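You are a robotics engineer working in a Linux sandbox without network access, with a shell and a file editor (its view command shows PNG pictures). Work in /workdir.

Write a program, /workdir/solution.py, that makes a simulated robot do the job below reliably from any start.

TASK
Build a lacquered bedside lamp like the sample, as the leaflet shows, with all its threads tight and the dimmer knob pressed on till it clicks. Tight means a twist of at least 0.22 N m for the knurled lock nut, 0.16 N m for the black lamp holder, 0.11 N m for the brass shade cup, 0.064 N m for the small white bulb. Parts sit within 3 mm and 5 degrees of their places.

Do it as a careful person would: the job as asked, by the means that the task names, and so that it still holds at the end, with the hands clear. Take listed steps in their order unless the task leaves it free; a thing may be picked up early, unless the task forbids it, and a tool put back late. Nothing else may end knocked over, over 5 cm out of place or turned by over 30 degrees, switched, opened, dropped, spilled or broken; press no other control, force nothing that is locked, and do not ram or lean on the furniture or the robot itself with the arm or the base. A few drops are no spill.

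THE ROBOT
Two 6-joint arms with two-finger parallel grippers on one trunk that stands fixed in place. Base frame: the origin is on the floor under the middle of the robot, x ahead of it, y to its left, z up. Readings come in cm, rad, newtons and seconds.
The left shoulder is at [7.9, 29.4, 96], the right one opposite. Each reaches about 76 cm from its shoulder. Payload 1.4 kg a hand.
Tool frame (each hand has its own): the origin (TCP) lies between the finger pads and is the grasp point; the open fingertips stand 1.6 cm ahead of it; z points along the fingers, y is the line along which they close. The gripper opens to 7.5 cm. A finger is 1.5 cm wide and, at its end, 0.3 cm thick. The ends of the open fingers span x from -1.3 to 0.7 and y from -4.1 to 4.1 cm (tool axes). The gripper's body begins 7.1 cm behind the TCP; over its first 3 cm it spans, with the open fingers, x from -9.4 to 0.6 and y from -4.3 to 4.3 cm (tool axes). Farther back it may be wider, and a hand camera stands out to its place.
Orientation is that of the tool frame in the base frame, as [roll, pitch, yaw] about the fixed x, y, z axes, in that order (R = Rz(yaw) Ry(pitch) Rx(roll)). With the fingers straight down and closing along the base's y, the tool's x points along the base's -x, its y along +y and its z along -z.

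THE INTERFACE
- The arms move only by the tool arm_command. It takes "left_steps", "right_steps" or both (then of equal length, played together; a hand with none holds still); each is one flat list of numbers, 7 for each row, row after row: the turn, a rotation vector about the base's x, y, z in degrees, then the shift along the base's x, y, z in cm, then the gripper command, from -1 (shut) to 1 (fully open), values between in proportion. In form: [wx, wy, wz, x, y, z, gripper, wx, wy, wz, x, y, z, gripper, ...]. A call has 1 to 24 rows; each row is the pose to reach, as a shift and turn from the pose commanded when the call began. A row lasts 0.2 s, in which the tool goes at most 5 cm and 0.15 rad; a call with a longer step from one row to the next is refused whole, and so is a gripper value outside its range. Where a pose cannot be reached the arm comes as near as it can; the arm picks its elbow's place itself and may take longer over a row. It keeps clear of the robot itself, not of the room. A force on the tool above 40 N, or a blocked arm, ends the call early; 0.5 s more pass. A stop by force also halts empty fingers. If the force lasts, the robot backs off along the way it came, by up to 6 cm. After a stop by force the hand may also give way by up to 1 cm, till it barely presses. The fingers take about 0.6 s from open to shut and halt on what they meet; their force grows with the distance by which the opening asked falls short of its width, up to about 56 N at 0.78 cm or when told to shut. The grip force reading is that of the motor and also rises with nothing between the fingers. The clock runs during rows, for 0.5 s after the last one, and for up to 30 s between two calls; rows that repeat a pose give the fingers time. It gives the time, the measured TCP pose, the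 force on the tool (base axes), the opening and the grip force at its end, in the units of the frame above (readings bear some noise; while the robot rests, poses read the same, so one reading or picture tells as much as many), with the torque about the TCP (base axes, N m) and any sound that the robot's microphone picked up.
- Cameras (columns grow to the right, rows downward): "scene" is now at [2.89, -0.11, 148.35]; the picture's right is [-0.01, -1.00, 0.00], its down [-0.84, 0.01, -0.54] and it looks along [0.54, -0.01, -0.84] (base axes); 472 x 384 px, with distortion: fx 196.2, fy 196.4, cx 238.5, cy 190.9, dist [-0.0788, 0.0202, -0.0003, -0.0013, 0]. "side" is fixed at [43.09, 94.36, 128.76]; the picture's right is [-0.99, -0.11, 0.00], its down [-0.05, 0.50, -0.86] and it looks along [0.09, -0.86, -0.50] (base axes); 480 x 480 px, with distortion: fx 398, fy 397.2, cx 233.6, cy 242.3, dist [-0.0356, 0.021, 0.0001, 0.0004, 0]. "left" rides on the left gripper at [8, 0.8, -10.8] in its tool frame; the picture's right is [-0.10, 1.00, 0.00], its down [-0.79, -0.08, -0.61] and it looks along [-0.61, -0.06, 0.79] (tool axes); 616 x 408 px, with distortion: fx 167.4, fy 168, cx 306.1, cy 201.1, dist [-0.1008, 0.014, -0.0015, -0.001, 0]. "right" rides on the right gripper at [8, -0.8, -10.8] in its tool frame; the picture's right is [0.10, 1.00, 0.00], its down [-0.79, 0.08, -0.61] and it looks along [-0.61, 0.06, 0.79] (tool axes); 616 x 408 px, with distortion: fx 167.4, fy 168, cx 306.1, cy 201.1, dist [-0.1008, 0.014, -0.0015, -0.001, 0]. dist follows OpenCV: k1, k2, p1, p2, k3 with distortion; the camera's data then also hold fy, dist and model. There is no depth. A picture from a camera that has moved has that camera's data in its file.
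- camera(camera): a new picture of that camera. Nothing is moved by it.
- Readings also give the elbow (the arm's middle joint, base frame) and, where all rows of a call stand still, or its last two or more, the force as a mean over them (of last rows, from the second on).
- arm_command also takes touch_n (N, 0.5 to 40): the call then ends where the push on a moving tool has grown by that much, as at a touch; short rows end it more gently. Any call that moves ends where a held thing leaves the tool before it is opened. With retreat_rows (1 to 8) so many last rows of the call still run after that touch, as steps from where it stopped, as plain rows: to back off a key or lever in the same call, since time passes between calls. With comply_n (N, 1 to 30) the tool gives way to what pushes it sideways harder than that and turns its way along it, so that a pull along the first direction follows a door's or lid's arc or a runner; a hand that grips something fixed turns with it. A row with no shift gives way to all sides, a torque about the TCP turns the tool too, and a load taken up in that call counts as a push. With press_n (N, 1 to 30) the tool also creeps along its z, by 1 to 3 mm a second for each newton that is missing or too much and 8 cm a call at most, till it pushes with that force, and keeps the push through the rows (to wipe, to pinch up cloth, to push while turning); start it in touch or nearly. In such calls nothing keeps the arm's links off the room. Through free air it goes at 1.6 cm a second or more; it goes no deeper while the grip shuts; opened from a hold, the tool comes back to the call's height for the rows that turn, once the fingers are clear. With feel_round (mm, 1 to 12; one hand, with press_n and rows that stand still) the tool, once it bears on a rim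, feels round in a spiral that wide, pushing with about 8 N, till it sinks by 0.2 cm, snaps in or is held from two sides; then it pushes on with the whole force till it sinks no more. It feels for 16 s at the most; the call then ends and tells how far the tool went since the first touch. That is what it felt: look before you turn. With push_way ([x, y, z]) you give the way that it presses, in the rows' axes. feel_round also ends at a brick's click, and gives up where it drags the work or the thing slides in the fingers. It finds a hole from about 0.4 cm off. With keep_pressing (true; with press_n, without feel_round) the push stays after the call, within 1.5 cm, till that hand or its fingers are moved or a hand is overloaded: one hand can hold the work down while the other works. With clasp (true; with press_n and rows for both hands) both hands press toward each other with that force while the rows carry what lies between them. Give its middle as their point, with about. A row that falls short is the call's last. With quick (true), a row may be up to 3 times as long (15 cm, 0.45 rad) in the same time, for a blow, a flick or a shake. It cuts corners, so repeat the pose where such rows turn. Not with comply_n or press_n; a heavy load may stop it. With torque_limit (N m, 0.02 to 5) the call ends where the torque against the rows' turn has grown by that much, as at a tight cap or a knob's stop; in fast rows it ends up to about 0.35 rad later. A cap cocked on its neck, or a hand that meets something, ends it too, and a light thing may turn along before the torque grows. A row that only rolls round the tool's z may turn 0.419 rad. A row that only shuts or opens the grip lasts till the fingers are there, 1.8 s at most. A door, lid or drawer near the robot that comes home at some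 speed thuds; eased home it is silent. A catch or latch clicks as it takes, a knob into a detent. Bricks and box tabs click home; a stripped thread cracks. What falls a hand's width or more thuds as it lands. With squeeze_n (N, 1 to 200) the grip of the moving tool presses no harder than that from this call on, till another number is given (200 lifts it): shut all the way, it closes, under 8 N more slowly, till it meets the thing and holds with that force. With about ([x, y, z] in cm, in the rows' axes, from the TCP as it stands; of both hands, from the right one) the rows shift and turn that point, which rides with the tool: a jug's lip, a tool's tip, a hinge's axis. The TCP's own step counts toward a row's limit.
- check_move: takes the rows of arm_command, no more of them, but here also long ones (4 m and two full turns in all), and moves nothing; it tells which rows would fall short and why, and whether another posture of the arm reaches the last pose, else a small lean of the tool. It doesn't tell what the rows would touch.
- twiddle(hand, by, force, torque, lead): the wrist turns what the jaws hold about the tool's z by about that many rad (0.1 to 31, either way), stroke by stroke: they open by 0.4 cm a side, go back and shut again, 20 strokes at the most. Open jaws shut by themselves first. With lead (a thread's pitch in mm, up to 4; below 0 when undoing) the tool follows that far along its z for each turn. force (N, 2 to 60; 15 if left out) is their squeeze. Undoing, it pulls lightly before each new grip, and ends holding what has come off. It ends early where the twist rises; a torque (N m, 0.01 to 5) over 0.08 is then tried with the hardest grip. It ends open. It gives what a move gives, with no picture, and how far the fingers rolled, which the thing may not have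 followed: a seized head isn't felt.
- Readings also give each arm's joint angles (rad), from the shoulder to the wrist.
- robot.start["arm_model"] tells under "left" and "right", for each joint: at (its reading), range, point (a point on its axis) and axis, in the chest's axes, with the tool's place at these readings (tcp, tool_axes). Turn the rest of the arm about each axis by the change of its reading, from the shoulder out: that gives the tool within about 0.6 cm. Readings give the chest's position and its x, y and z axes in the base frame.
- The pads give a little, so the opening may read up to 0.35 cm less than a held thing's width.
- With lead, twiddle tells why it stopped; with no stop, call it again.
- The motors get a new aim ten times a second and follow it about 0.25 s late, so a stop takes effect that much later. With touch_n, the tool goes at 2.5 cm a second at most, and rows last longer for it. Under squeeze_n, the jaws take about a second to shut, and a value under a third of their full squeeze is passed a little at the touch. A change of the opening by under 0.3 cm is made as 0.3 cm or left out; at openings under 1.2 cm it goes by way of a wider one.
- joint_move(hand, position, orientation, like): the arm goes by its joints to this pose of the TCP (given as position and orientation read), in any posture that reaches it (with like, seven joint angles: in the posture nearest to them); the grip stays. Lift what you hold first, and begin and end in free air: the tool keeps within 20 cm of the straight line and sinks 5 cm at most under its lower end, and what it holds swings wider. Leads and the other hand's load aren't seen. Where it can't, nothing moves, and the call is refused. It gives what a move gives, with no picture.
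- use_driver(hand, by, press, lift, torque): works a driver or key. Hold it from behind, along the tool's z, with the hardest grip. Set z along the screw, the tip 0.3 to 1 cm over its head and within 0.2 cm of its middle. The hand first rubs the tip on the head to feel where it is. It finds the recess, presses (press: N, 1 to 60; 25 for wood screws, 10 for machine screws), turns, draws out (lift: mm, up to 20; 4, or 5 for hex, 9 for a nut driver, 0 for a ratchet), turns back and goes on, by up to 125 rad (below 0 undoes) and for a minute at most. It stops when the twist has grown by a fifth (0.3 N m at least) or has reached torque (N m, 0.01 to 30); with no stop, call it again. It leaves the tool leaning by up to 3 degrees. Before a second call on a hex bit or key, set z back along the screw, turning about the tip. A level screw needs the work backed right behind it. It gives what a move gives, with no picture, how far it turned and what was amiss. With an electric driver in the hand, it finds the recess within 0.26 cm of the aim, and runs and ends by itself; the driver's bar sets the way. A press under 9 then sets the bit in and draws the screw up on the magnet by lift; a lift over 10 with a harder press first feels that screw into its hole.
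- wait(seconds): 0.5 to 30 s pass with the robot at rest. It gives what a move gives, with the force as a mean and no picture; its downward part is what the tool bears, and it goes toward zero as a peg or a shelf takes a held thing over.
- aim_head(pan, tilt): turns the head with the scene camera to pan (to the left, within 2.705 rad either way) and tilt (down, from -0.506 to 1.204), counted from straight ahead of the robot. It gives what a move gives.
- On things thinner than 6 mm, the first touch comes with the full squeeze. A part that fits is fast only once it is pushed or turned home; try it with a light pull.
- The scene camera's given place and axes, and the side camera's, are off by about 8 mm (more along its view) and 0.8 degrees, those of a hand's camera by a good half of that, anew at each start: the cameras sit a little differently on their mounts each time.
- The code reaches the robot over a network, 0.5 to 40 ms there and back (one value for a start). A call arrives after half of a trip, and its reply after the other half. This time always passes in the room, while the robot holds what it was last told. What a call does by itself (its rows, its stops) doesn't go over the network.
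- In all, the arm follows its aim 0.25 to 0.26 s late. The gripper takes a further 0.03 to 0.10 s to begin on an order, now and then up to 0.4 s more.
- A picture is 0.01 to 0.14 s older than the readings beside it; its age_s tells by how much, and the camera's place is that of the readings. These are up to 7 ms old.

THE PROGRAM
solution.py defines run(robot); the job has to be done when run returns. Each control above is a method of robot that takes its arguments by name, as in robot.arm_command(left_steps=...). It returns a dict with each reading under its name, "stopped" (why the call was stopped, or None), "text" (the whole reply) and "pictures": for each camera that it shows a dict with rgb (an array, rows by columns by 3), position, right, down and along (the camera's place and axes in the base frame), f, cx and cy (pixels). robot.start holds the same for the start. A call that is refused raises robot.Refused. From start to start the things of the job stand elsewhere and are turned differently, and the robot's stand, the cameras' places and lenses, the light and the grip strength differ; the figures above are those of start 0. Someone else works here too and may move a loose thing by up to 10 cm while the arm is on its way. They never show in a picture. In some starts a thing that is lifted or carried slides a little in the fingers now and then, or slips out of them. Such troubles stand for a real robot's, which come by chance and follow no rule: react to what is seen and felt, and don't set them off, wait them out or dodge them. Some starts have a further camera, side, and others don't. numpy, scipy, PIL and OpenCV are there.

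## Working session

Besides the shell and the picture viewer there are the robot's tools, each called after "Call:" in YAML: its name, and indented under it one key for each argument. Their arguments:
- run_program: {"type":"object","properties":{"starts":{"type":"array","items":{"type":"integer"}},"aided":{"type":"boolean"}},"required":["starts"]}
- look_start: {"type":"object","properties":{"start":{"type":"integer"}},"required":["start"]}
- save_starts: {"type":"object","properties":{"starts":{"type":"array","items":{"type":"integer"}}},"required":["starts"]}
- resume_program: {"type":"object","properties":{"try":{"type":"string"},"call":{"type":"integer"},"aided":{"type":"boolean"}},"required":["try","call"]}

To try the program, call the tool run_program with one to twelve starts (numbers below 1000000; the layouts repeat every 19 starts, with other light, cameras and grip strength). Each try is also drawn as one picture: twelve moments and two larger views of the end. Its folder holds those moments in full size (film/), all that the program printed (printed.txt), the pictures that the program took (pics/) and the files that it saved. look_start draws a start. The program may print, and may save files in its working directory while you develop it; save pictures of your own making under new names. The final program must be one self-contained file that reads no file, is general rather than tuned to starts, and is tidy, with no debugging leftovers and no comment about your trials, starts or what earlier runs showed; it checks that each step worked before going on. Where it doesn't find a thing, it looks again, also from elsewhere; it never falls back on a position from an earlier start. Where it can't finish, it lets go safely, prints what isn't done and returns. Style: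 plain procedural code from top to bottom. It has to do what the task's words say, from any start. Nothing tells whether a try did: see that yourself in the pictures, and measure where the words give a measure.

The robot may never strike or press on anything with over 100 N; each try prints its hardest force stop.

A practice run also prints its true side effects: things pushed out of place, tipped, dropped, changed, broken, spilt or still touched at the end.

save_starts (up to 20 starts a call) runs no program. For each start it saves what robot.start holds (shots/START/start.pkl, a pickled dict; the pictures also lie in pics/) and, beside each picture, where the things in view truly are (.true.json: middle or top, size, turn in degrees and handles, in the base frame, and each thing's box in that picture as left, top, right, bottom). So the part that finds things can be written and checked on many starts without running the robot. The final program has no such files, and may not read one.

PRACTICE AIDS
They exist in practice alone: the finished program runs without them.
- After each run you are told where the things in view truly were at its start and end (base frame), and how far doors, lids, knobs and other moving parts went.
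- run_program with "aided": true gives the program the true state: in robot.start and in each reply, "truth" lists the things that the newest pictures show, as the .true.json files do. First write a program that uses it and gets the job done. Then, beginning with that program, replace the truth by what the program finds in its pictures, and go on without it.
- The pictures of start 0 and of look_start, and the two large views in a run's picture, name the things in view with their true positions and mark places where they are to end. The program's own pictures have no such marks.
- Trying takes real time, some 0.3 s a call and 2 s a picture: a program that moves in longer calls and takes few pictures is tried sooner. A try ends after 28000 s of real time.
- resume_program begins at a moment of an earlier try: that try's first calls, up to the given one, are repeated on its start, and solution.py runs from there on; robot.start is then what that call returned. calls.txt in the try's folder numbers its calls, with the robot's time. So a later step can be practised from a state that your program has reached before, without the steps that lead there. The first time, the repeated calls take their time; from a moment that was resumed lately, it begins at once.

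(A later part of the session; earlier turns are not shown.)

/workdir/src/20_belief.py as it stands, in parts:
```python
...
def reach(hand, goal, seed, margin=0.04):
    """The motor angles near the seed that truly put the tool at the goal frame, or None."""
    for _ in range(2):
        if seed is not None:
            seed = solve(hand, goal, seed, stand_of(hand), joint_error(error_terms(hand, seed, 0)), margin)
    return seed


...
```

Call:
run_program:
  starts: [1,2,3,4,6,7,8,9,10,11,12,15]
  aided: true

```text
start 1: the program ran to its end; ended at 1968 s after 1183 calls; force stops 0; side effects: none; picture: runs/027_start1/film.png
truly, at the start (base frame, cm): red cone middle [60.2, 29.3, 74.9], turned -102.0 degrees; yellow disc middle [40.3, 17.1, 74.4], turned -115.0 degrees; green bead middle [50.3, 37.8, 74.9], turned 98.0 degrees; brass spacer middle [53.0, 47.3, 74.4], turned -73.0 degrees; black vase middle [70.7, -0.1, 75.6], turned -12.0 degrees; brass spacer middle [67.1, 20.6, 74.4], turned 26.0 degrees; red bead middle [47.7, 11.1, 74.9], turned 171.0 degrees; yellow disc middle [64.3, 40.4, 74.4], turned 124.0 degrees; blue bead middle [47.9, 19.5, 74.9], turned 123.0 degrees; green neck middle [35.8, -18.5, 74.7], turned -61.0 degrees; amber lamp shade middle [46.1, -20.9, 77.9], turned 27.0 degrees; black shade crown middle [54.8, -17.2, 75.0], turned 103.0 degrees; knurled lock nut middle [47.9, -10.7, 74.4], turned 151.0 degrees; black lamp holder middle [64.0, -11.3, 75.7], turned -92.0 degrees; brass shade cup middle [51.4, -47.8, 74.7], turned 65.0 degrees; small white bulb middle [52.5, -37.0, 75.3], turned -117.0 degrees
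truly, at the end (base frame, cm): red cone middle [54.9, 0.0, 77.4], turned -137.0 degrees; yellow disc middle [54.9, 0.0, 88.0], turned -146.0 degrees; green bead middle [54.9, 0.0, 80.1], turned 49.0 degrees; brass spacer middle [54.9, 0.0, 81.4], turned -135.0 degrees; black vase middle [54.9, -0.1, 83.4], turned -10.0 degrees; brass spacer middle [54.9, 0.0, 85.4], turned -2.0 degrees; red bead middle [55.0, 0.0, 86.7], turned 156.0 degrees; yellow disc middle [54.9, 0.0, 78.7], turned 69.0 degrees; blue bead middle [54.9, -0.1, 89.4], turned 118.0 degrees; green neck middle [54.8, 0.0, 91.0], turned 100.0 degrees; amber lamp shade middle [54.9, 0.0, 98.3], turned 46.0 degrees; black shade crown middle [55.0, 0.1, 102.5], turned 121.0 degrees; knurled lock nut middle [54.9, 0.0, 92.1], turned 177.0 degrees; black lamp holder middle [54.9, 0.0, 94.5], turned -78.0 degrees; brass shade cup middle [54.9, 0.0, 94.7], turned 117.0 degrees; small white bulb middle [54.9, 0.0, 97.6], turned 149.0 degrees
missing []
Trouble with the green bead: the green bead is not where it was
  fallen green bead 2 0.71 (array([46.11, 46.87, 74.  ]), array([0., 0., 1.]))
   tight nut 10 2169 45 9 [0.05 0.09 0.11 0.1  0.16 0.12 0.08 0.15 0.2  0.24 0.28 0.33 0.41 0.49] [([54.8, -0.1, 92.1], 178.0, 0)]
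   tight holder 11 1083 39 12 [0.03 0.09 0.06 0.11 0.14 0.21 0.23 0.27 0.28 0.29 0.29] [([54.8, 0.0, 94.5], -78.0, 0)]
   tight cup 12 1158 42 9 [0.01 0.05 0.08 0.1  0.16 0.18 0.19 0.17 0.19 0.35 0.31] [([54.8, 0.0, 94.7], 117.0, 0)]
   tight bulb 13 1083 39 9 [0.03 0.02 0.09 0.12 0.11 0.12 0.13 0.13 0.22 0.34] [([54.9, 0.0, 97.6], 149.0, 0)]
The lamp is built.
end 1968.3 real 4679

start 2: the program ran to its end; ended at 2134 s after 1304 calls; force stops 0; side effects: none; picture: runs/027_start2/film.png
truly, at the start (base frame, cm): red cone middle [34.8, 1.8, 74.9], turned 88.0 degrees; yellow disc middle [34.5, 37.1, 74.4], turned 24.0 degrees; green bead middle [35.6, 17.1, 74.9], turned 88.0 degrees; brass spacer middle [41.8, 34.4, 74.4], turned -40.0 degrees; black vase middle [45.2, 26.0, 75.6], turned 72.0 degrees; brass spacer middle [61.7, 15.9, 74.4], turned -135.0 degrees; red bead middle [61.1, 9.6, 74.9], turned 167.0 degrees; yellow disc middle [41.7, 45.7, 74.4], turned -113.0 degrees; blue bead middle [53.1, 24.0, 74.9], turned 150.0 degrees; green neck middle [45.0, -45.2, 74.7], turned -171.0 degrees; amber lamp shade middle [53.7, -29.9, 77.9], turned -12.0 degrees; black shade crown middle [35.7, -15.4, 75.0], turned 176.0 degrees; knurled lock nut middle [37.8, -5.1, 74.4], turned -130.0 degrees; black lamp holder middle [48.6, 14.0, 75.7], turned 2.0 degrees; brass shade cup middle [51.1, -17.4, 74.7], turned 172.0 degrees; small white bulb middle [35.9, -24.9, 75.3], turned 99.0 degrees
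truly, at the end (base frame, cm): red cone middle [50.1, 0.0, 77.4], turned 69.0 degrees; yellow disc middle [50.1, 0.0, 78.7], turned -54.0 degrees; green bead middle [50.1, 0.1, 80.1], turned 138.0 degrees; brass spacer middle [50.1, 0.1, 85.4], turned -109.0 degrees; black vase middle [50.1, 0.1, 83.4], turned 14.0 degrees; brass spacer middle [50.1, 0.1, 81.4], turned -151.0 degrees; red bead middle [50.1, 0.1, 86.6], turned 115.0 degrees; yellow disc middle [50.1, 0.1, 88.0], turned 141.0 degrees; blue bead middle [50.2, 0.1, 89.3], turned 77.0 degrees; green neck middle [50.1, 0.0, 90.9], turned 80.0 degrees; amber lamp shade middle [50.1, 0.1, 98.3], turned 23.0 degrees; black shade crown middle [50.2, 0.1, 102.5], turned 177.0 degrees; knurled lock nut middle [50.1, 0.1, 92.1], turned 159.0 degrees; black lamp holder middle [50.1, 0.1, 94.5], turned -10.0 degrees; brass shade cup middle [50.1, 0.1, 94.7], turned -171.0 degrees; small white bulb middle [50.1, 0.1, 97.6], turned 168.0 degrees
missing []
Trouble with the disc: the left arm finds no clear way
Trouble with the disc: the left arm finds no clear way
Trouble with the green bead: stopped in row 7 (left hand): the held thing left the tool; the commanded pose is now the measured one
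  fallen green bead 2 0.75 (array([44.84, 16.02, 74.  ]), array([0., 0., 1.]))
   tight nut 10 2220 24 9 [0.27 0.29 0.27 0.31 0.33 0.36 0.38] [([50.0, 0.0, 92.1], 159.0, 0)]
   tight holder 11 1089 45 15 [0.02 0.01 0.07 0.06 0.13 0.14 0.22 0.23 0.25 0.26 0.32 0.32] [([50.0, 0.0, 94.5], -9.0, 0)]
   tight cup 12 1254 66 9 [ 0.02 -0.02  0.04  0.08  0.12  0.13  0.16  0.17  0.18  0.12  0.08 -0.02 -0.02  0.19  0.18  0.12  0.49  0.52] [([50.0, 0.1, 94.7], -171.0, 0)]
   tight bulb 13 1128 12 3 [0.08 0.23 0.21] [([50.1, 0.1, 97.6], 168.0, 0)]
The lamp is built.
end 2133.8 real 5219

start 3: the program ran to its end; ended at 2387 s after 1544 calls; force stops 0; side effects: ll rest was pushed out of place; ll bulb is still touched; picture: runs/027_start3/film.png
truly, at the start (base frame, cm): red cone middle [35.3, -9.8, 74.9], turned 69.0 degrees; yellow disc middle [50.2, 38.7, 74.4], turned 113.0 degrees; green bead middle [43.0, 30.1, 74.9], turned 33.0 degrees; brass spacer middle [39.1, 15.6, 74.4], turned 180.0 degrees; black vase middle [34.4, 3.5, 75.6], turned -111.0 degrees; brass spacer middle [37.4, 10.9, 74.4], turned 76.0 degrees; red bead middle [61.1, 47.6, 74.9], turned 88.0 degrees; yellow disc middle [51.6, 22.3, 74.4], turned -150.0 degrees; blue bead middle [34.7, 39.0, 74.9], turned -107.0 degrees; green neck middle [62.9, -31.3, 74.7], turned 114.0 degrees; amber lamp shade middle [54.8, -29.4, 77.9], turned -79.0 degrees; black shade crown middle [49.3, 12.4, 75.0], turned -82.0 degrees; knurled lock nut middle [29.2, -20.7, 74.4], turned -18.0 degrees; black lamp holder middle [46.3, -33.6, 75.7], turned 156.0 degrees; brass shade cup middle [36.5, -18.5, 74.7], turned 92.0 degrees; small white bulb middle [48.8, -11.7, 75.3], turned -31.0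 degrees
truly, at the end (base frame, cm): red cone middle [36.4, -40.2, 80.5], turned -90.0 degrees; yellow disc middle [35.6, -40.3, 81.6], turned -93.0 degrees; green bead middle [34.9, -40.5, 82.7], turned -162.0 degrees; brass spacer middle [32.0, -41.1, 87.1], turned -18.0 degrees; black vase middle [33.1, -40.8, 85.4], turned 83.0 degrees; brass spacer middle [34.2, -40.6, 83.8], turned -72.0 degrees; red bead middle [31.3, -41.2, 88.1], turned -151.0 degrees; yellow disc middle [30.5, -41.4, 89.2], turned -20.0 degrees; blue bead middle [29.8, -41.6, 90.3], turned -40.0 degrees; green neck middle [28.9, -41.7, 91.7], turned 55.0 degrees; amber lamp shade middle [54.8, -29.4, 77.9], turned -79.0 degrees; black shade crown middle [49.3, 12.4, 75.0], turned -82.0 degrees; knurled lock nut middle [28.3, -41.9, 92.7], turned 69.0 degrees; black lamp holder middle [27.0, -42.2, 94.6], turned 48.0 degrees; brass shade cup middle [26.9, -42.2, 94.8], turned -76.0 degrees; small white bulb middle [25.0, -42.6, 97.8], turned 170.0 degrees
missing []
Trouble with the nut: the right arm finds no clear way
   tight nut 10 2232 36 12 [0.2  0.16 0.19 0.23 0.25 0.26 0.31 0.3  0.3  0.43 0.35] [([50.1, -0.4, 92.1], -142.0, 0)]
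   tight holder 11 1107 63 9 [ 0.   -0.    0.02  0.02  0.02  0.03  0.06  0.06  0.14  0.17  0.24  0.28  0.29  0.33] [([50.2, -2.1, 94.5], -172.0, 0)]
Trouble with the cup: the right arm finds no clear way
   tight cup 12 1161 45 15 [-0.01  0.1   0.15  0.12 -0.08  0.06  0.13  0.19  0.2   0.21  0.22  0.34  0.38] [([50.3, -2.5, 94.7], 60.0, 0)]
Trouble with the bulb: the bulb does not go into its place
Trouble with the bulb: stopped in row 13 (right hand): the arm was blocked; the commanded pose is now the measured one
Trouble with the bulb: stopped in row 16 (right hand): the arm was blocked; the commanded pose is now the measured one
Trouble with the bulb: stopped in row 15 (right hand): the arm was blocked; the commanded pose is now the measured one
Trouble with the bulb: stopped in row 14 (right hand): the arm was blocked; the commanded pose is now the measured one
Trouble with the bulb: stopped in row 14 (right hand): the arm was blocked; the commanded pose is now the measured one
Trouble with the bulb: stopped in row 15 (right hand): the arm was blocked; the commanded pose is now the measured one
Trouble with the bulb: stopped in row 14 (right hand): the arm was blocked; the commanded pose is now the measured one
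Stopped: the bulb could not be put on. Not done: bulb, shade, crown, knob.
end 2386.6 real 7406

start 4: the program ran to its end; ended at 2228 s after 1428 calls; force stops 0; side effects: none; picture: runs/027_start4/film.png
truly, at the start (base frame, cm): red cone middle [56.4, 43.4, 74.9], turned -123.0 degrees; yellow disc middle [38.4, 33.9, 74.4], turned 96.0 degrees; green bead middle [47.8, 32.3, 74.9], turned -130.0 degrees; brass spacer middle [39.0, 15.0, 74.4], turned 155.0 degrees; black vase middle [54.8, 23.6, 75.6], turned 36.0 degrees; brass spacer middle [39.8, 23.2, 74.4], turned -20.0 degrees; red bead middle [40.7, 6.9, 74.9], turned 60.0 degrees; yellow disc middle [55.6, 11.8, 74.4], turned 164.0 degrees; blue bead middle [40.7, 44.1, 74.9], turned 57.0 degrees; green neck middle [69.4, 2.8, 74.7], turned 43.0 degrees; amber lamp shade middle [65.8, -23.7, 77.9], turned 68.0 degrees; black shade crown middle [39.9, -9.8, 75.0], turned 66.0 degrees; knurled lock nut middle [56.7, -31.7, 74.4], turned -175.0 degrees; black lamp holder middle [68.5, -16.0, 75.7], turned -114.0 degrees; brass shade cup middle [39.8, -21.3, 74.7], turned -115.0 degrees; small white bulb middle [49.8, -45.4, 75.3], turned -27.0 degrees
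truly, at the end (base frame, cm): red cone middle [55.1, -0.3, 77.4], turned -175.0 degrees; yellow disc middle [55.1, -0.4, 88.0], turned -13.0 degrees; green bead middle [55.0, -0.3, 80.1], turned -170.0 degrees; brass spacer middle [55.0, -0.4, 81.4], turned 143.0 degrees; black vase middle [55.1, -0.4, 83.4], turned -1.0 degrees; brass spacer middle [55.1, -0.3, 85.4], turned -73.0 degrees; red bead middle [55.1, -0.4, 86.7], turned -151.0 degrees; yellow disc middle [55.0, -0.4, 78.7], turned -179.0 degrees; blue bead middle [55.0, -0.4, 89.4], turned -125.0 degrees; green neck middle [55.1, -0.4, 91.0], turned -29.0 degrees; amber lamp shade middle [55.1, -0.3, 98.3], turned 93.0 degrees; black shade crown middle [55.2, -0.2, 102.5], turned 68.0 degrees; knurled lock nut middle [55.1, -0.3, 92.1], turned -129.0 degrees; black lamp holder middle [55.1, -0.3, 94.5], turned -55.0 degrees; brass shade cup middle [55.1, -0.3, 94.7], turned -105.0 degrees; small white bulb middle [55.1, -0.3, 97.6], turned -160.0 degrees
missing []
  MOVED neck 9 0.16 0.33 [-0.61  0.52  0.  ] [-0.  0.  1.]
Trouble with the neck: stopped in row 7 (left hand): the held thing left the tool; the commanded pose is now the measured one
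  fallen neck 9 0.51 (array([64.83,  5.97, 74.  ]), array([0., 0., 1.]))
Trouble with the nut: the nut is not where it was
  fallen nut 10 0.73 (array([ 52.38, -38.56,  74.  ]), array([0., 0., 1.]))
   tight nut 10 2145 21 9 [0.17 0.24 0.3  0.29 0.4  0.46] [([55.0, 0.0, 92.1], -127.0, 0)]
   tight holder 11 1092 48 3 [0.05 0.03 0.1  0.06 0.03 0.05 0.12 0.18 0.2  0.28 0.31] [([55.0, -0.1, 94.5], -50.0, 0)]
   tight cup 12 1218 30 12 [0.1  0.14 0.14 0.17 0.2  0.21 0.19 0.23 0.26] [([55.0, -0.2, 94.7], -103.0, 0)]
   tight bulb 13 1092 48 3 [0.05 0.06 0.06 0.04 0.06 0.09 0.06 0.06 0.09 0.11 0.1  0.28 0.29] [([55.1, -0.3, 97.6], -160.0, 0)]
The lamp is built.
end 2227.9 real 5517

start 6: the program ran to its end; ended at 1895 s after 1137 calls; force stops 0; side effects: none; picture: runs/027_start6/film.png
truly, at the start (base frame, cm): red cone middle [29.6, 8.8, 74.9], turned -36.0 degrees; yellow disc middle [28.3, 29.1, 74.4], turned -65.0 degrees; green bead middle [50.2, 17.5, 74.9], turned -133.0 degrees; brass spacer middle [29.8, 49.8, 74.4], turned 106.0 degrees; black vase middle [41.8, 18.0, 75.6], turned 150.0 degrees; brass spacer middle [47.8, 29.9, 74.4], turned 29.0 degrees; red bead middle [38.6, 34.4, 74.9], turned 18.0 degrees; yellow disc middle [32.5, 21.4, 74.4], turned 94.0 degrees; blue bead middle [54.6, 33.9, 74.9], turned -41.0 degrees; green neck middle [41.5, -10.7, 74.7], turned -98.0 degrees; amber lamp shade middle [30.9, -14.1, 77.9], turned 2.0 degrees; black shade crown middle [60.8, 3.6, 75.0], turned -81.0 degrees; knurled lock nut middle [61.4, -21.0, 74.4], turned 103.0 degrees; black lamp holder middle [28.4, -1.4, 75.7], turned -32.0 degrees; brass shade cup middle [50.4, -28.6, 74.7], turned 99.0 degrees; small white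 bulb middle [55.6, -8.1, 75.3], turned -126.0 degrees
truly, at the end (base frame, cm): red cone middle [45.0, 5.1, 77.4], turned -5.0 degrees; yellow disc middle [45.0, 5.1, 78.7], turned -18.0 degrees; green bead middle [45.1, 5.1, 80.1], turned -154.0 degrees; brass spacer middle [45.0, 5.1, 81.4], turned -5.0 degrees; black vase middle [45.0, 5.1, 83.4], turned 112.0 degrees; brass spacer middle [45.0, 5.1, 85.4], turned -31.0 degrees; red bead middle [45.0, 5.0, 86.7], turned -55.0 degrees; yellow disc middle [45.0, 5.1, 88.0], turned 94.0 degrees; blue bead middle [45.0, 5.0, 89.3], turned -120.0 degrees; green neck middle [45.0, 5.0, 90.9], turned 73.0 degrees; amber lamp shade middle [45.1, 5.0, 98.3], turned -31.0 degrees; black shade crown middle [45.1, 5.0, 102.5], turned -70.0 degrees; knurled lock nut middle [45.0, 5.1, 92.1], turned 86.0 degrees; black lamp holder middle [45.0, 5.1, 94.5], turned 0.0 degrees; brass shade cup middle [45.0, 5.1, 94.7], turned 139.0 degrees; small white bulb middle [45.0, 5.1, 97.6], turned -147.0 degrees
missing []
  MOVED vase 4 0.31 0.41 [ 0.07 -0.04 -0.02] [-0.04  0.02  1.  ]
   tight nut 10 2226 30 6 [0.23 0.18 0.28 0.25 0.26 0.24 0.32 0.38 0.35] [([45.0, 5.1, 92.1], 89.0, 0)]
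Trouble with the holder: the right arm finds no clear way
   tight holder 11 1086 42 15 [-0.01  0.01  0.08  0.16  0.17  0.22  0.26  0.26  0.27  0.31  0.56] [([44.9, 5.1, 94.5], 2.0, 0)]
   tight cup 12 1239 51 9 [-0.02  0.   -0.02  0.02  0.07  0.08  0.12  0.16  0.2   0.21  0.23  0.67] [([45.0, 5.1, 94.7], 139.0, 0)]
   tight bulb 13 1089 45 3 [0.02 0.01 0.02 0.07 0.09 0.1  0.1  0.1  0.1  0.41 0.4 ] [([45.0, 5.1, 97.6], -147.0, 0)]
The lamp is built.
end 1894.8 real 4737

start 7: the program ran to its end; ended at 2167 s after 1310 calls; force stops 0; side effects: none; picture: runs/027_start7/film.png
truly, at the start (base frame, cm): red cone middle [38.2, 4.0, 74.9], turned -169.0 degrees; yellow disc middle [31.7, 27.9, 74.4], turned -86.0 degrees; green bead middle [49.9, 37.4, 74.9], turned -111.0 degrees; brass spacer middle [33.2, 43.6, 74.4], turned -129.0 degrees; black vase middle [42.0, 54.7, 75.6], turned -143.0 degrees; brass spacer middle [65.5, 6.6, 74.4], turned -81.0 degrees; red bead middle [37.5, 14.6, 74.9], turned -144.0 degrees; yellow disc middle [59.9, 19.3, 74.4], turned 12.0 degrees; blue bead middle [58.5, 33.7, 74.9], turned -90.0 degrees; green neck middle [43.8, -8.1, 74.7], turned -2.0 degrees; amber lamp shade middle [35.3, -14.6, 77.9], turned -173.0 degrees; black shade crown middle [43.2, 23.1, 75.0], turned -113.0 degrees; knurled lock nut middle [64.6, -15.6, 74.4], turned 13.0 degrees; black lamp holder middle [61.5, -0.4, 75.7], turned 29.0 degrees; brass shade cup middle [50.8, -16.3, 74.7], turned 155.0 degrees; small white bulb middle [40.1, -20.1, 75.3], turned 80.0 degrees
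truly, at the end (base frame, cm): red cone middle [49.9, 4.8, 77.4], turned 179.0 degrees; yellow disc middle [50.0, 4.8, 88.0], turned -76.0 degrees; green bead middle [49.9, 4.8, 80.1], turned -155.0 degrees; brass spacer middle [49.9, 4.8, 81.4], turned 133.0 degrees; black vase middle [49.9, 4.7, 83.4], turned 148.0 degrees; brass spacer middle [50.0, 4.8, 85.4], turned -96.0 degrees; red bead middle [49.9, 4.8, 86.7], turned -147.0 degrees; yellow disc middle [49.9, 4.8, 78.7], turned -11.0 degrees; blue bead middle [49.9, 4.8, 89.4], turned -132.0 degrees; green neck middle [50.0, 4.7, 91.0], turned 178.0 degrees; amber lamp shade middle [35.3, -14.6, 77.9], turned -173.0 degrees; black shade crown middle [43.2, 23.1, 75.0], turned -113.0 degrees; knurled lock nut middle [49.9, 4.8, 92.1], turned 52.0 degrees; black lamp holder middle [49.9, 4.8, 94.5], turned 36.0 degrees; brass shade cup middle [49.9, 4.8, 94.7], turned 137.0 degrees; small white bulb middle [49.9, 4.8, 97.6], turned -166.0 degrees
missing []
Trouble with the vase: stopped in row 7 (left hand): the held thing left the tool; the commanded pose is now the measured one
  fallen vase 4 0.67 (array([40.61, 54.2 , 74.  ]), array([0., 0., 1.]))
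  MOVED red bead 6 0.23 0.39 [-0.14  0.08  0.04] [-0.09  0.05  0.99]
   tight nut 10 2148 24 3 [0.06 0.08 0.18 0.21 0.26 0.41 0.5 ] [([50.0, 5.0, 92.1], 55.0, 0)]
   tight holder 11 1077 33 3 [0.02 0.04 0.15 0.19 0.2  0.22 0.28 0.3 ] [([50.1, 4.9, 94.5], 44.0, 0)]
   tight cup 12 1308 48 15 [-0.02  0.04  0.07  0.08  0.11  0.16  0.15  0.21  0.21  0.18  0.19  0.33  0.3 ] [([49.9, 4.8, 94.7], 140.0, 0)]
   tight bulb 13 1089 45 3 [-0.05 -0.    0.03  0.07  0.11  0.08  0.13  0.09  0.12  0.31  0.33] [([49.9, 4.8, 97.6], -166.0, 0)]
Trouble with the shade: the right arm finds no clear way
Trouble with the shade: the right arm finds no clear way
Trouble with the shade: the right arm finds no clear way
Trouble with the shade: the right arm finds no clear way
Trouble with the shade: the right arm finds no clear way
Trouble with the shade: the right arm finds no clear way
Trouble with the shade: the right arm finds no clear way
Trouble with the shade: the right arm finds no clear way
Stopped: the shade could not be put on. Not done: shade, crown, knob.
end 2167.3 real 5011

start 8: the program ran to its end; ended at 2370 s after 1465 calls; force stops 0; side effects: none; picture: runs/027_start8/film.png
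truly, at the start (base frame, cm): red cone middle [56.8, 44.1, 74.9], turned 167.0 degrees; yellow disc middle [33.2, 11.8, 74.4], turned -131.0 degrees; green bead middle [47.7, -9.1, 74.9], turned -179.0 degrees; brass spacer middle [33.0, 33.0, 74.4], turned 149.0 degrees; black vase middle [40.5, 30.8, 75.6], turned 148.0 degrees; brass spacer middle [36.1, 42.0, 74.4], turned 100.0 degrees; red bead middle [59.4, 29.5, 74.9], turned 71.0 degrees; yellow disc middle [41.9, 20.6, 74.4], turned -123.0 degrees; blue bead middle [45.9, 49.5, 74.9], turned 102.0 degrees; green neck middle [31.7, -3.7, 74.7], turned -60.0 degrees; amber lamp shade middle [54.7, -27.7, 77.9], turned -143.0 degrees; black shade crown middle [58.4, 13.3, 75.0], turned 10.0 degrees; knurled lock nut middle [36.4, -39.9, 74.4], turned -102.0 degrees; black lamp holder middle [43.2, -29.6, 75.7], turned -109.0 degrees; brass shade cup middle [31.0, -11.8, 74.7], turned -84.0 degrees; small white bulb middle [29.7, -21.1, 75.3], turned -83.0 degrees
truly, at the end (base frame, cm): red cone middle [45.1, 4.9, 77.4], turned 111.0 degrees; yellow disc middle [45.1, 4.9, 78.7], turned -142.0 degrees; green bead middle [45.2, 4.8, 80.1], turned -176.0 degrees; brass spacer middle [45.1, 4.9, 85.4], turned 31.0 degrees; black vase middle [45.1, 4.9, 83.4], turned 87.0 degrees; brass spacer middle [45.1, 4.9, 81.4], turned 57.0 degrees; red bead middle [45.1, 4.9, 86.7], turned 2.0 degrees; yellow disc middle [45.1, 5.0, 88.0], turned 177.0 degrees; blue bead middle [45.1, 4.9, 89.3], turned -6.0 degrees; green neck middle [45.1, 4.8, 90.9], turned 2.0 degrees; amber lamp shade middle [45.1, 4.9, 98.3], turned -104.0 degrees; black shade crown middle [45.1, 5.0, 102.5], turned -4.0 degrees; knurled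 lock nut middle [45.1, 4.9, 92.1], turned -62.0 degrees; black lamp holder middle [45.1, 4.9, 94.5], turned -69.0 degrees; brass shade cup middle [45.1, 4.9, 94.7], turned -119.0 degrees; small white bulb middle [45.1, 4.9, 97.6], turned -169.0 degrees
missing []
Trouble with the disc: the left arm finds no clear way
Trouble with the disc: the left arm finds no clear way
Trouble with the nut: the right arm finds no clear way
Trouble with the nut: the right arm finds no clear way
Trouble with the nut: the right arm finds no clear way
Trouble with the nut: the right arm finds no clear way
   tight nut 10 2232 36 18 [0.25 0.22 0.23 0.26 0.33 0.29 0.36 0.34 0.34 0.39 0.38] [([45.0, 5.0, 92.1], -61.0, 0)]
   tight holder 11 1083 39 12 [-0.    0.05  0.06  0.07  0.16  0.2   0.23  0.24  0.26  0.3   0.31] [([45.0, 5.0, 94.5], -65.0, 0)]
   tight cup 12 1206 18 12 [0.19 0.2  0.23 0.29 0.47] [([45.0, 4.9, 94.7], -118.0, 0)]
   tight bulb 13 1113 69 12 [ 0.01  0.03 -0.01 -0.    0.02  0.02  0.04  0.08  0.11  0.11  0.13  0.14  0.16  0.27  0.28] [([45.1, 4.9, 97.6], -169.0, 0)]
The lamp is built.
end 2370.5 real 5246

start 9: the program ran to its end; ended at 1857 s after 1053 calls; force stops 0; side effects: none; picture: runs/027_start9/film.png
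truly, at the start (base frame, cm): red cone middle [57.0, 51.7, 74.9], turned 149.0 degrees; yellow disc middle [34.4, 17.4, 74.4], turned -45.0 degrees; green bead middle [36.8, 42.0, 74.9], turned -49.0 degrees; brass spacer middle [38.9, -5.4, 74.4], turned -145.0 degrees; black vase middle [65.1, 6.8, 75.6], turned -126.0 degrees; brass spacer middle [67.1, 14.9, 74.4], turned -86.0 degrees; red bead middle [32.7, 0.7, 74.9], turned 115.0 degrees; yellow disc middle [47.4, 24.6, 74.4], turned -53.0 degrees; blue bead middle [55.5, 37.2, 74.9], turned 95.0 degrees; green neck middle [32.1, -25.9, 74.7], turned 91.0 degrees; amber lamp shade middle [59.3, -28.1, 77.9], turned 54.0 degrees; black shade crown middle [51.4, -8.9, 75.0], turned -115.0 degrees; knurled lock nut middle [47.7, 16.3, 74.4], turned -159.0 degrees; black lamp holder middle [34.4, -11.1, 75.7], turned -127.0 degrees; brass shade cup middle [48.3, -29.7, 74.7], turned 97.0 degrees; small white bulb middle [65.5, -7.8, 75.3], turned 167.0 degrees
truly, at the end (base frame, cm): red cone middle [50.0, 3.7, 77.4], turned 79.0 degrees; yellow disc middle [50.0, 3.7, 88.0], turned -36.0 degrees; green bead middle [49.9, 3.7, 80.1], turned -118.0 degrees; brass spacer middle [50.0, 3.7, 85.4], turned -147.0 degrees; black vase middle [50.0, 3.7, 83.4], turned -155.0 degrees; brass spacer middle [49.9, 3.7, 81.4], turned -120.0 degrees; red bead middle [49.9, 3.6, 86.7], turned 114.0 degrees; yellow disc middle [50.0, 3.7, 78.7], turned -91.0 degrees; blue bead middle [49.9, 3.6, 89.4], turned 32.0 degrees; green neck middle [49.9, 3.6, 91.0], turned -2.0 degrees; amber lamp shade middle [57.3, -33.4, 77.9], turned 60.0 degrees; black shade crown middle [51.4, -8.9, 75.0], turned -115.0 degrees; knurled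 lock nut middle [49.9, 3.6, 92.1], turned -172.0 degrees; black lamp holder middle [49.9, 3.6, 94.5], turned -139.0 degrees; brass shade cup middle [49.9, 3.6, 94.7], turned 133.0 degrees; small white bulb middle [65.5, -7.8, 75.3], turned 167.0 degrees
missing []
   tight nut 10 2142 18 6 [0.25 0.22 0.31 0.42 0.5 ] [([50.0, 5.0, 92.1], -155.0, 0)]
   tight holder 11 1113 69 18 [ 0.04 -0.01  0.02 -0.01  0.01  0.01  0.08  0.17  0.16  0.24  0.24  0.28  0.31  0.27  0.41  0.54] [([49.9, 3.8, 94.5], -137.0, 0)]
   tight cup 12 1194 6 9 [0.3  0.24] [([50.0, 3.6, 94.7], 133.0, 0)]
Trouble with the bulb: the bulb is not where it was
  gone shade 14 0.06
  fallen shade 14 0.46 (array([ 57.4 , -31.05,  74.  ]), array([0., 0., 1.]))
Trouble with the bulb: the bulb is not where it was
Trouble with the bulb: the bulb is not where it was
  gone shade 14 0.08
  fallen shade 14 0.48 (array([ 56.42, -33.02,  74.  ]), array([0., 0., 1.]))
Trouble with the bulb: the bulb is not where it was
Trouble with the bulb: the bulb is not where it was
Trouble with the bulb: the bulb is not where it was
Trouble with the bulb: the bulb is not where it was
Trouble with the bulb: the bulb is not where it was
Stopped: the bulb could not be put on. Not done: bulb, shade, crown, knob.
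end 1857.2 real 3995

start 10: the program ran to its end; ended at 586 s after 317 calls; force stops 0; side effects: none; picture: runs/027_start10/film.png
truly, at the start (base frame, cm): red cone middle [51.5, 16.4, 74.9], turned -64.0 degrees; yellow disc middle [34.0, 34.1, 74.4], turned -5.0 degrees; green bead middle [35.5, 44.9, 74.9], turned 138.0 degrees; brass spacer middle [32.1, 10.1, 74.4], turned 105.0 degrees; black vase middle [52.9, 46.8, 75.6], turned -146.0 degrees; brass spacer middle [30.8, 21.1, 74.4], turned 137.0 degrees; red bead middle [37.7, 9.3, 74.9], turned 83.0 degrees; yellow disc middle [39.1, 23.1, 74.4], turned 75.0 degrees; blue bead middle [63.9, 36.2, 74.9], turned -95.0 degrees; green neck middle [64.3, -4.0, 74.7], turned 13.0 degrees; amber lamp shade middle [49.4, -21.6, 77.9], turned -26.0 degrees; black shade crown middle [59.0, -18.8, 75.0], turned -66.0 degrees; knurled lock nut middle [39.3, -1.7, 74.4], turned -6.0 degrees; black lamp holder middle [47.5, -41.0, 75.7], turned -40.0 degrees; brass shade cup middle [35.1, -11.5, 74.7], turned 99.0 degrees; small white bulb middle [42.0, -26.6, 75.3], turned 74.0 degrees
truly, at the end (base frame, cm): red cone middle [50.0, 0.0, 77.4], turned -76.0 degrees; yellow disc middle [50.0, 0.1, 78.7], turned -103.0 degrees; green bead middle [35.5, 44.9, 74.9], turned 138.0 degrees; brass spacer middle [32.1, 10.1, 74.4], turned 105.0 degrees; black vase middle [52.9, 46.8, 75.6], turned -146.0 degrees; brass spacer middle [30.8, 21.1, 74.4], turned 137.0 degrees; red bead middle [37.7, 9.3, 74.9], turned 83.0 degrees; yellow disc middle [39.1, 23.1, 74.4], turned 75.0 degrees; blue bead middle [63.9, 36.2, 74.9], turned -95.0 degrees; green neck middle [64.3, -4.0, 74.7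], turned 13.0 degrees; amber lamp shade middle [49.4, -21.6, 77.9], turned -26.0 degrees; black shade crown middle [59.0, -18.8, 75.0], turned -66.0 degrees; knurled lock nut middle [39.3, -1.7, 74.4], turned -6.0 degrees; black lamp holder middle [47.5, -41.0, 75.7], turned -40.0 degrees; brass shade cup middle [35.1, -11.5, 74.7], turned 99.0 degrees; small white bulb middle [42.0, -26.6, 75.3], turned 74.0 degrees
missing []
Trouble with the green bead: the left arm finds no clear way
Trouble with the green bead: the left arm finds no clear way
Trouble with the green bead: the left arm finds no clear way
Trouble with the green bead: the left arm finds no clear way
Trouble with the green bead: the left arm finds no clear way
Trouble with the green bead: the left arm finds no clear way
Trouble with the green bead: the left arm finds no clear way
Trouble with the green bead: the left arm finds no clear way
Stopped: the green bead could not be put on. Not done: green bead, spacer, vase, spacer, red bead, disc, blue bead, neck, nut, holder, cup, bulb, shade, crown, knob.
end 586.0 real 587

start 11: the program ran to its end; ended at 1851 s after 1148 calls; force stops 0; side effects: none; picture: runs/027_start11/film.png
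truly, at the start (base frame, cm): red cone middle [33.0, 4.5, 74.9], turned 64.0 degrees; yellow disc middle [51.2, 25.5, 74.4], turned 125.0 degrees; green bead middle [42.5, 38.3, 74.9], turned 88.0 degrees; brass spacer middle [31.6, 12.0, 74.4], turned -47.0 degrees; black vase middle [44.1, 47.5, 75.6], turned 141.0 degrees; brass spacer middle [37.6, 11.6, 74.4], turned 171.0 degrees; red bead middle [56.5, 49.7, 74.9], turned 5.0 degrees; yellow disc middle [62.7, 38.6, 74.4], turned -40.0 degrees; blue bead middle [39.8, 27.7, 74.9], turned 61.0 degrees; green neck middle [61.6, 0.0, 74.7], turned -28.0 degrees; amber lamp shade middle [47.7, -22.0, 77.9], turned -160.0 degrees; black shade crown middle [56.1, -21.2, 75.0], turned -7.0 degrees; knurled lock nut middle [43.8, 16.3, 74.4], turned -160.0 degrees; black lamp holder middle [36.8, -41.8, 75.7], turned 78.0 degrees; brass shade cup middle [44.1, -12.3, 74.7], turned -145.0 degrees; small white bulb middle [34.7, -8.0, 75.3], turned -74.0 degrees
truly, at the end (base frame, cm): red cone middle [50.0, 5.0, 77.4], turned 45.0 degrees; yellow disc middle [49.9, 5.0, 88.0], turned 89.0 degrees; green bead middle [49.9, 5.1, 80.1], turned 41.0 degrees; brass spacer middle [49.9, 5.0, 81.4], turned -13.0 degrees; black vase middle [49.9, 5.1, 83.4], turned 78.0 degrees; brass spacer middle [49.9, 5.0, 85.4], turned 164.0 degrees; red bead middle [49.9, 4.9, 86.7], turned -57.0 degrees; yellow disc middle [50.0, 5.0, 78.7], turned -84.0 degrees; blue bead middle [50.0, 5.1, 89.4], turned 29.0 degrees; green neck middle [49.9, 4.9, 91.0], turned -173.0 degrees; amber lamp shade middle [49.9, 5.0, 98.3], turned -132.0 degrees; black shade crown middle [49.9, 4.9, 102.5], turned 39.0 degrees; knurled lock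 nut middle [49.9, 5.0, 92.1], turned 179.0 degrees; black lamp holder middle [49.9, 5.0, 94.5], turned 135.0 degrees; brass shade cup middle [49.9, 5.0, 94.7], turned -131.0 degrees; small white bulb middle [49.9, 5.0, 97.6], turned -132.0 degrees
missing []
Trouble with the nut: the nut is not where it was
  fallen nut 10 0.74 (array([50.23, 18.68, 74.  ]), array([0., 0., 1.]))
   tight nut 10 2166 42 9 [0.03 0.06 0.04 0.07 0.11 0.11 0.21 0.19 0.33 0.29 0.38 0.44] [([49.9, 5.0, 92.1], -178.0, 0)]
   tight holder 11 1089 45 9 [0.05 0.02 0.06 0.07 0.12 0.17 0.17 0.2  0.24 0.27 0.3  0.3 ] [([49.9, 4.9, 94.5], 140.0, 0)]
   tight cup 12 1290 30 15 [0.11 0.15 0.17 0.22 0.24 0.2  0.19 0.29 0.56] [([49.9, 5.0, 94.7], -131.0, 0)]
   tight bulb 13 1086 42 3 [-0.02  0.02  0.06  0.05  0.1   0.1   0.1   0.16  0.1   0.22  0.36] [([49.9, 5.0, 97.6], -132.0, 0)]
The lamp is built.
end 1850.5 real 4916

start 12: the program ran to its end; ended at 1924 s after 1163 calls; force stops 0; side effects: none; picture: runs/027_start12/film.png
truly, at the start (base frame, cm): red cone middle [50.6, 35.2, 74.9], turned 171.0 degrees; yellow disc middle [43.1, 16.0, 74.4], turned -82.0 degrees; green bead middle [29.9, 40.7, 74.9], turned -47.0 degrees; brass spacer middle [44.1, 39.5, 74.4], turned 152.0 degrees; black vase middle [38.4, 30.0, 75.6], turned -60.0 degrees; brass spacer middle [63.5, 0.9, 74.4], turned 146.0 degrees; red bead middle [55.8, 22.2, 74.9], turned -21.0 degrees; yellow disc middle [35.9, 7.7, 74.4], turned -156.0 degrees; blue bead middle [30.3, 17.3, 74.9], turned 50.0 degrees; green neck middle [63.3, -29.7, 74.7], turned -30.0 degrees; amber lamp shade middle [54.5, -33.3, 77.9], turned -19.0 degrees; black shade crown middle [62.2, -7.6, 75.0], turned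 -96.0 degrees; knurled lock nut middle [44.3, -45.1, 74.4], turned 8.0 degrees; black lamp holder middle [53.9, 12.6, 75.7], turned -69.0 degrees; brass shade cup middle [28.6, -27.1, 74.7], turned -57.0 degrees; small white bulb middle [50.1, -16.3, 75.3], turned -24.0 degrees
truly, at the end (base frame, cm): red cone middle [50.0, -0.2, 77.4], turned 140.0 degrees; yellow disc middle [50.1, -0.2, 78.7], turned -103.0 degrees; green bead middle [50.1, -0.2, 80.1], turned -98.0 degrees; brass spacer middle [50.1, -0.2, 85.4], turned 76.0 degrees; black vase middle [50.0, -0.2, 83.4], turned -116.0 degrees; brass spacer middle [50.0, -0.2, 81.4], turned 136.0 degrees; red bead middle [50.0, -0.1, 86.6], turned -79.0 degrees; yellow disc middle [50.0, -0.2, 88.0], turned 167.0 degrees; blue bead middle [50.1, -0.2, 89.3], turned 47.0 degrees; green neck middle [50.0, -0.2, 90.9], turned -179.0 degrees; amber lamp shade middle [50.1, -0.1, 98.3], turned 20.0 degrees; black shade crown middle [50.1, -0.1, 102.5], turned -83.0 degrees; knurled lock nut middle [50.1, -0.1, 92.1], turned 10.0 degrees; black lamp holder middle [50.1, -0.1, 94.5], turned -66.0 degrees; brass shade cup middle [50.1, -0.1, 94.7], turned -24.0 degrees; small white bulb middle [50.1, -0.1, 97.6], turned -141.0 degrees
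missing []
Trouble with the green bead: the green bead is not where it was
  fallen green bead 2 0.73 (array([39.49, 41.56, 74.  ]), array([0., 0., 1.]))
   tight nut 10 2223 27 15 [0.3  0.32 0.23 0.28 0.33 0.29 0.34 0.37] [([50.0, 0.0, 92.1], 11.0, 0)]
   tight holder 11 1071 27 9 [0.14 0.17 0.21 0.2  0.23 0.26 0.31 0.33] [([50.0, 0.0, 94.5], -62.0, 0)]
   tight cup 12 1254 66 6 [ 0.01  0.02  0.01 -0.01  0.03  0.03  0.06  0.05  0.1   0.14  0.15  0.14  0.2   0.28  0.24] [([50.0, -0.1, 94.7], -21.0, 0)]
   tight bulb 13 1086 42 3 [-0.01  0.04  0.07  0.07  0.11  0.07  0.18  0.11  0.12  0.29  0.3 ] [([50.0, -0.1, 97.6], -141.0, 0)]
The lamp is built.
end 1924.4 real 4742

start 15: the program ran to its end; ended at 3003 s after 1793 calls; force stops 0; side effects: none; picture: runs/027_start15/film.png
truly, at the start (base frame, cm): red cone middle [52.8, 31.4, 74.9], turned -42.0 degrees; yellow disc middle [49.7, 46.8, 74.4], turned 98.0 degrees; green bead middle [64.3, 23.1, 74.9], turned 163.0 degrees; brass spacer middle [43.7, 5.0, 74.4], turned -73.0 degrees; black vase middle [40.8, 25.3, 75.6], turned 140.0 degrees; brass spacer middle [64.9, 32.6, 74.4], turned -33.0 degrees; red bead middle [42.0, 35.3, 74.9], turned 154.0 degrees; yellow disc middle [39.3, 57.3, 74.4], turned 102.0 degrees; blue bead middle [57.1, 41.2, 74.9], turned -135.0 degrees; green neck middle [36.3, 17.9, 74.7], turned -85.0 degrees; amber lamp shade middle [69.9, 11.2, 77.9], turned -61.0 degrees; black shade crown middle [53.2, 21.5, 75.0], turned 180.0 degrees; knurled lock nut middle [55.3, -16.7, 74.4], turned -59.0 degrees; black lamp holder middle [44.4, 14.3, 75.7], turned -19.0 degrees; brass shade cup middle [38.9, -34.3, 74.7], turned -32.0 degrees; small white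 bulb middle [47.5, -0.6, 75.3], turned 119.0 degrees
truly, at the end (base frame, cm): red cone middle [54.8, 9.9, 77.4], turned -56.0 degrees; yellow disc middle [54.7, 9.9, 88.0], turned 39.0 degrees; green bead middle [54.8, 9.9, 80.1], turned 146.0 degrees; brass spacer middle [54.8, 9.9, 85.4], turned -64.0 degrees; black vase middle [54.8, 9.8, 83.4], turned 122.0 degrees; brass spacer middle [54.8, 9.8, 81.4], turned -57.0 degrees; red bead middle [54.8, 9.8, 86.7], turned 115.0 degrees; yellow disc middle [54.9, 9.9, 78.7], turned 49.0 degrees; blue bead middle [54.8, 9.9, 89.4], turned -175.0 degrees; green neck middle [54.8, 9.9, 91.0], turned 152.0 degrees; amber lamp shade middle [54.8, 10.0, 98.3], turned -43.0 degrees; black shade crown middle [54.9, 10.0, 102.5], turned -168.0 degrees; knurled lock nut middle [54.8, 9.9, 92.1], turned -20.0 degrees; black lamp holder middle [54.8, 9.9, 94.5], turned -22.0 degrees; brass shade cup middle [54.8, 9.9, 94.7], turned 34.0 degrees; small white bulb middle [54.8, 9.9, 97.6], turned 171.0 degrees
missing []
Trouble with the disc: the disc is not where it was
  fallen disc 1 0.71 (array([41.75, 48.11, 74.  ]), array([0., 0., 1.]))
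   tight nut 10 2160 36 6 [0.07 0.06 0.08 0.07 0.09 0.2  0.21 0.25 0.31 0.36 0.41] [([55.0, 10.0, 92.1], -19.0, 0)]
   tight holder 11 1080 36 15 [-0.01  0.08  0.1   0.15  0.23  0.27  0.26  0.27  0.34  0.3 ] [([55.0, 10.0, 94.5], -20.0, 0)]
   tight cup 12 1185 69 12 [0.06 0.06 0.08 0.02 0.03 0.02 0.08 0.   0.02 0.05 0.1  0.19 0.14 0.18 0.17 0.21 0.24 0.4 ] [([54.9, 9.9, 94.7], 35.0, 0)]
Trouble with the bulb: the right arm finds no clear way
Trouble with the bulb: the right arm cannot reach along its way
   tight bulb 13 1194 6 18 [0.35 0.33] [([54.8, 9.9, 97.6], 171.0, 0)]
  width 0.0
Trouble with the knob: the fingers did not shut on the knob
  fallen knob 16 0.7 (array([70.33,  3.19, 74.  ]), array([0., 0., 1.]))
  width 0.0
Trouble with the knob: the fingers did not shut on the knob
  fallen knob 16 0.74 (array([70.35,  3.19, 74.  ]), array([0., 0., 1.]))
  width 0.0
Trouble with the knob: the fingers did not shut on the knob
  fallen knob 16 0.7 (array([70.37,  3.14, 74.  ]), array([0., 0., 1.]))
  width 0.0
Trouble with the knob: the fingers did not shut on the knob
  fallen knob 16 0.72 (array([70.37,  3.14, 74.  ]), array([0., 0., 1.]))
  width 0.0
Trouble with the knob: the fingers did not shut on the knob
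  fallen knob 16 0.72 (array([70.13,  3.52, 74.  ]), array([0., 0., 1.]))
  width 0.0
Trouble with the knob: the fingers did not shut on the knob
  fallen knob 16 0.72 (array([70.18,  3.48, 74.  ]), array([0., 0., 1.]))
  width 0.0
Trouble with the knob: the fingers did not shut on the knob
  fallen knob 16 0.73 (array([70.06,  3.77, 74.  ]), array([0., 0., 1.]))
  width 0.0
Trouble with the knob: the fingers did not shut on the knob
Stopped: the knob could not be put on. Not done: knob.
end 3002.8 real 5739
```

```bash
cd /workdir
for s in 10 7 2 8; do echo == $s; grep -B3 "no clear way" runs/027_start$s/full.txt | grep -v "settle\|follow\|^--" | cut -c1-200 | head -24; done
```

```text
== 10
90   placed disc 1 [None, None] [np.float64(0.625), np.float64(1.0)] [0. 0. 0. 0. 0. 0.] [48.82  0.49] [{'centre': [50.0, 0.1, 78.7], 'yaw': -103.0, 'tilt': 0, 'foot_top_z': [78.3, 79.2]}, {'centre': 
90 == checkpoint disc 1 call 90 t 175.6 real 286
90   pick green bead 2 left 42 0.0 5.8 0.0 [33.94 45.33 74.  ] [0. 0. 1.]
91 TROUBLE green bead 2 180.0 the left arm finds no clear way
123   pick green bead 2 left 42 -0.0 5.8 0.16 [33.9  45.35 74.  ] [0. 0. 1.]
123 TROUBLE green bead 2 234.8 the left arm finds no clear way
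154   pick green bead 2 left 42 -0.0 5.8 0.28 [33.84 45.31 74.  ] [0. 0. 1.]
154 TROUBLE green bead 2 289.7 the left arm finds no clear way
186   pick green bead 2 left 42 -0.0 5.8 0.45 [33.86 45.33 74.  ] [0. 0. 1.]
186 TROUBLE green bead 2 348.0 the left arm finds no clear way
218   pick green bead 2 left 42 0.0 5.8 0.67 [33.87 45.35 74.  ] [0. 0. 1.]
218 TROUBLE green bead 2 404.4 the left arm finds no clear way
250   pick green bead 2 left 42 -0.0 5.8 0.26 [33.87 45.34 74.  ] [0. 0. 1.]
250 TROUBLE green bead 2 461.1 the left arm finds no clear way
280   pick green bead 2 left 42 -0.0 5.8 0.41 [33.86 45.34 74.  ] [ 0. -0.  1.]
280 TROUBLE green bead 2 514.4 the left arm finds no clear way
313   pick green bead 2 left 42 -0.0 5.8 -0.15 [33.88 45.35 74.  ] [ 0. -0.  1.]
313 TROUBLE green bead 2 574.1 the left arm finds no clear way
== 7
1095 == checkpoint bulb 13 call 1095 t 1802.8 real 4770
1095   pick shade 14 right 52 -0.0 6.7 0.0 [ 34.27 -14.93  74.  ] [-0. -0.  1.]
1096 TROUBLE shade 14 1807.0 the right arm finds no clear way
1107     via [42.45 13.75 98.93]
1128   pick shade 14 right 52 -0.0 6.7 0.14 [ 34.25 -15.    74.  ] [-0. -0.  1.]
1128 TROUBLE shade 14 1865.1 the right arm finds no clear way
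1157   pick shade 14 right 52 -0.0 6.7 0.48 [ 34.24 -15.    74.  ] [-0. -0.  1.]
1157 TROUBLE shade 14 1913.4 the right arm finds no clear way
1168     via [42.74 14.79 98.91]
1189   pick shade 14 right 52 -0.0 6.7 0.35 [ 34.27 -14.96  74.  ] [-0. -0.  1.]
1189 TROUBLE shade 14 1966.4 the right arm finds no clear way
1217   pick shade 14 right 52 -0.0 6.7 -0.79 [ 34.22 -15.05  74.  ] [-0. -0.  1.]
1217 TROUBLE shade 14 2013.5 the right arm finds no clear way
1226     via [42.53 11.68 97.64]
1247   pick shade 14 right 52 -0.0 6.7 -0.59 [ 34.25 -15.04  74.  ] [-0. -0.  1.]
1247 TROUBLE shade 14 2063.1 the right arm finds no clear way
1256     via [41.66 15.59 97.91]
1277   pick shade 14 right 52 -0.0 6.7 -0.43 [ 34.25 -15.03  74.  ] [-0. -0.  1.]
1277 TROUBLE shade 14 2112.7 the right arm finds no clear way
1308   pick shade 14 right 52 -0.0 6.7 -0.13 [ 34.25 -15.05  74.  ] [-0. -0.  1.]
1308 TROUBLE shade 14 2163.8 the right arm finds no clear way
== 2
58   placed cone 0 [None, None] [np.float64(0.9230769230769231), np.float64(1.0)] [0. 0. 0. 0. 0. 0.] [50.12 -0.12] [{'centre': [50.0, 0.0, 77.4], 'yaw': 73.0, 'tilt': 0, 'foot_top_z': [76.5, 78.3]}]
58 == checkpoint cone 0 call 58 t 124.5 real 239
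58   pick disc 1 left 42 24.0 6.5 0.9 [34.74 36.91 74.  ] [-0.  0.  1.]
59 TROUBLE disc 1 129.5 the left arm finds no clear way
89   pick disc 1 left 42 -24.0 6.5 1.16 [34.76 36.88 74.  ] [-0.  0.  1.]
89 TROUBLE disc 1 181.8 the left arm finds no clear way
== 8
57   placed cone 0 [None, None] [np.float64(0.9743589743589743), np.float64(0.9871794871794872)] [0. 0. 0. 0. 0. 0.] [43.88  5.39] [{'centre': [45.0, 5.0, 77.4], 'yaw': 117.0, 'tilt': 0, 'foot_top_z':
57 == checkpoint cone 0 call 57 t 117.9 real 224
57   pick disc 1 left 42 -12.0 6.5 0.3 [32.06 12.18 74.  ] [-0.  0.  1.]
58 TROUBLE disc 1 122.7 the left arm finds no clear way
69     via [ 47.66   9.91 100.58]
71     via [35.31 10.51 98.21]
89   pick disc 1 left 42 -12.0 6.5 -0.02 [32.05 12.18 74.  ] [-0.  0.  1.]
89 TROUBLE disc 1 176.8 the left arm finds no clear way
406   placed neck 9 [(np.float64(0.5604514406432385), 14), (np.float64(0.8343930485778345), 15)] [np.float64(0.46153846153846156), np.float64(0.6153846153846154)] [ 0.01 -0.01 -0.05  0.    0.    0.  ]
406 == checkpoint neck 9 call 406 t 671.3 real 795
406   pick nut 10 right 42 24.0 4.7 0.9 [ 35.43 -39.36  74.  ] [-0. -0.  1.]
407 TROUBLE nut 10 676.1 the right arm finds no clear way
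417     via [ 43.74   8.12 102.35]
439   pick nut 10 right 42 24.0 4.7 0.04 [ 35.43 -39.33  74.  ] [-0. -0.  1.]
439 TROUBLE nut 10 730.5 the right arm finds no clear way
448     via [ 44.5   10.38 100.6 ]
468   pick nut 10 right 42 -24.0 4.7 0.51 [ 35.45 -39.35  74.  ] [-0. -0.  1.]
468 TROUBLE nut 10 780.8 the right arm finds no clear way
497   pick nut 10 right 42 -24.0 4.7 0.28 [ 35.42 -39.36  74.  ] [-0. -0.  1.]
497 TROUBLE nut 10 832.0 the right arm finds no clear way
```

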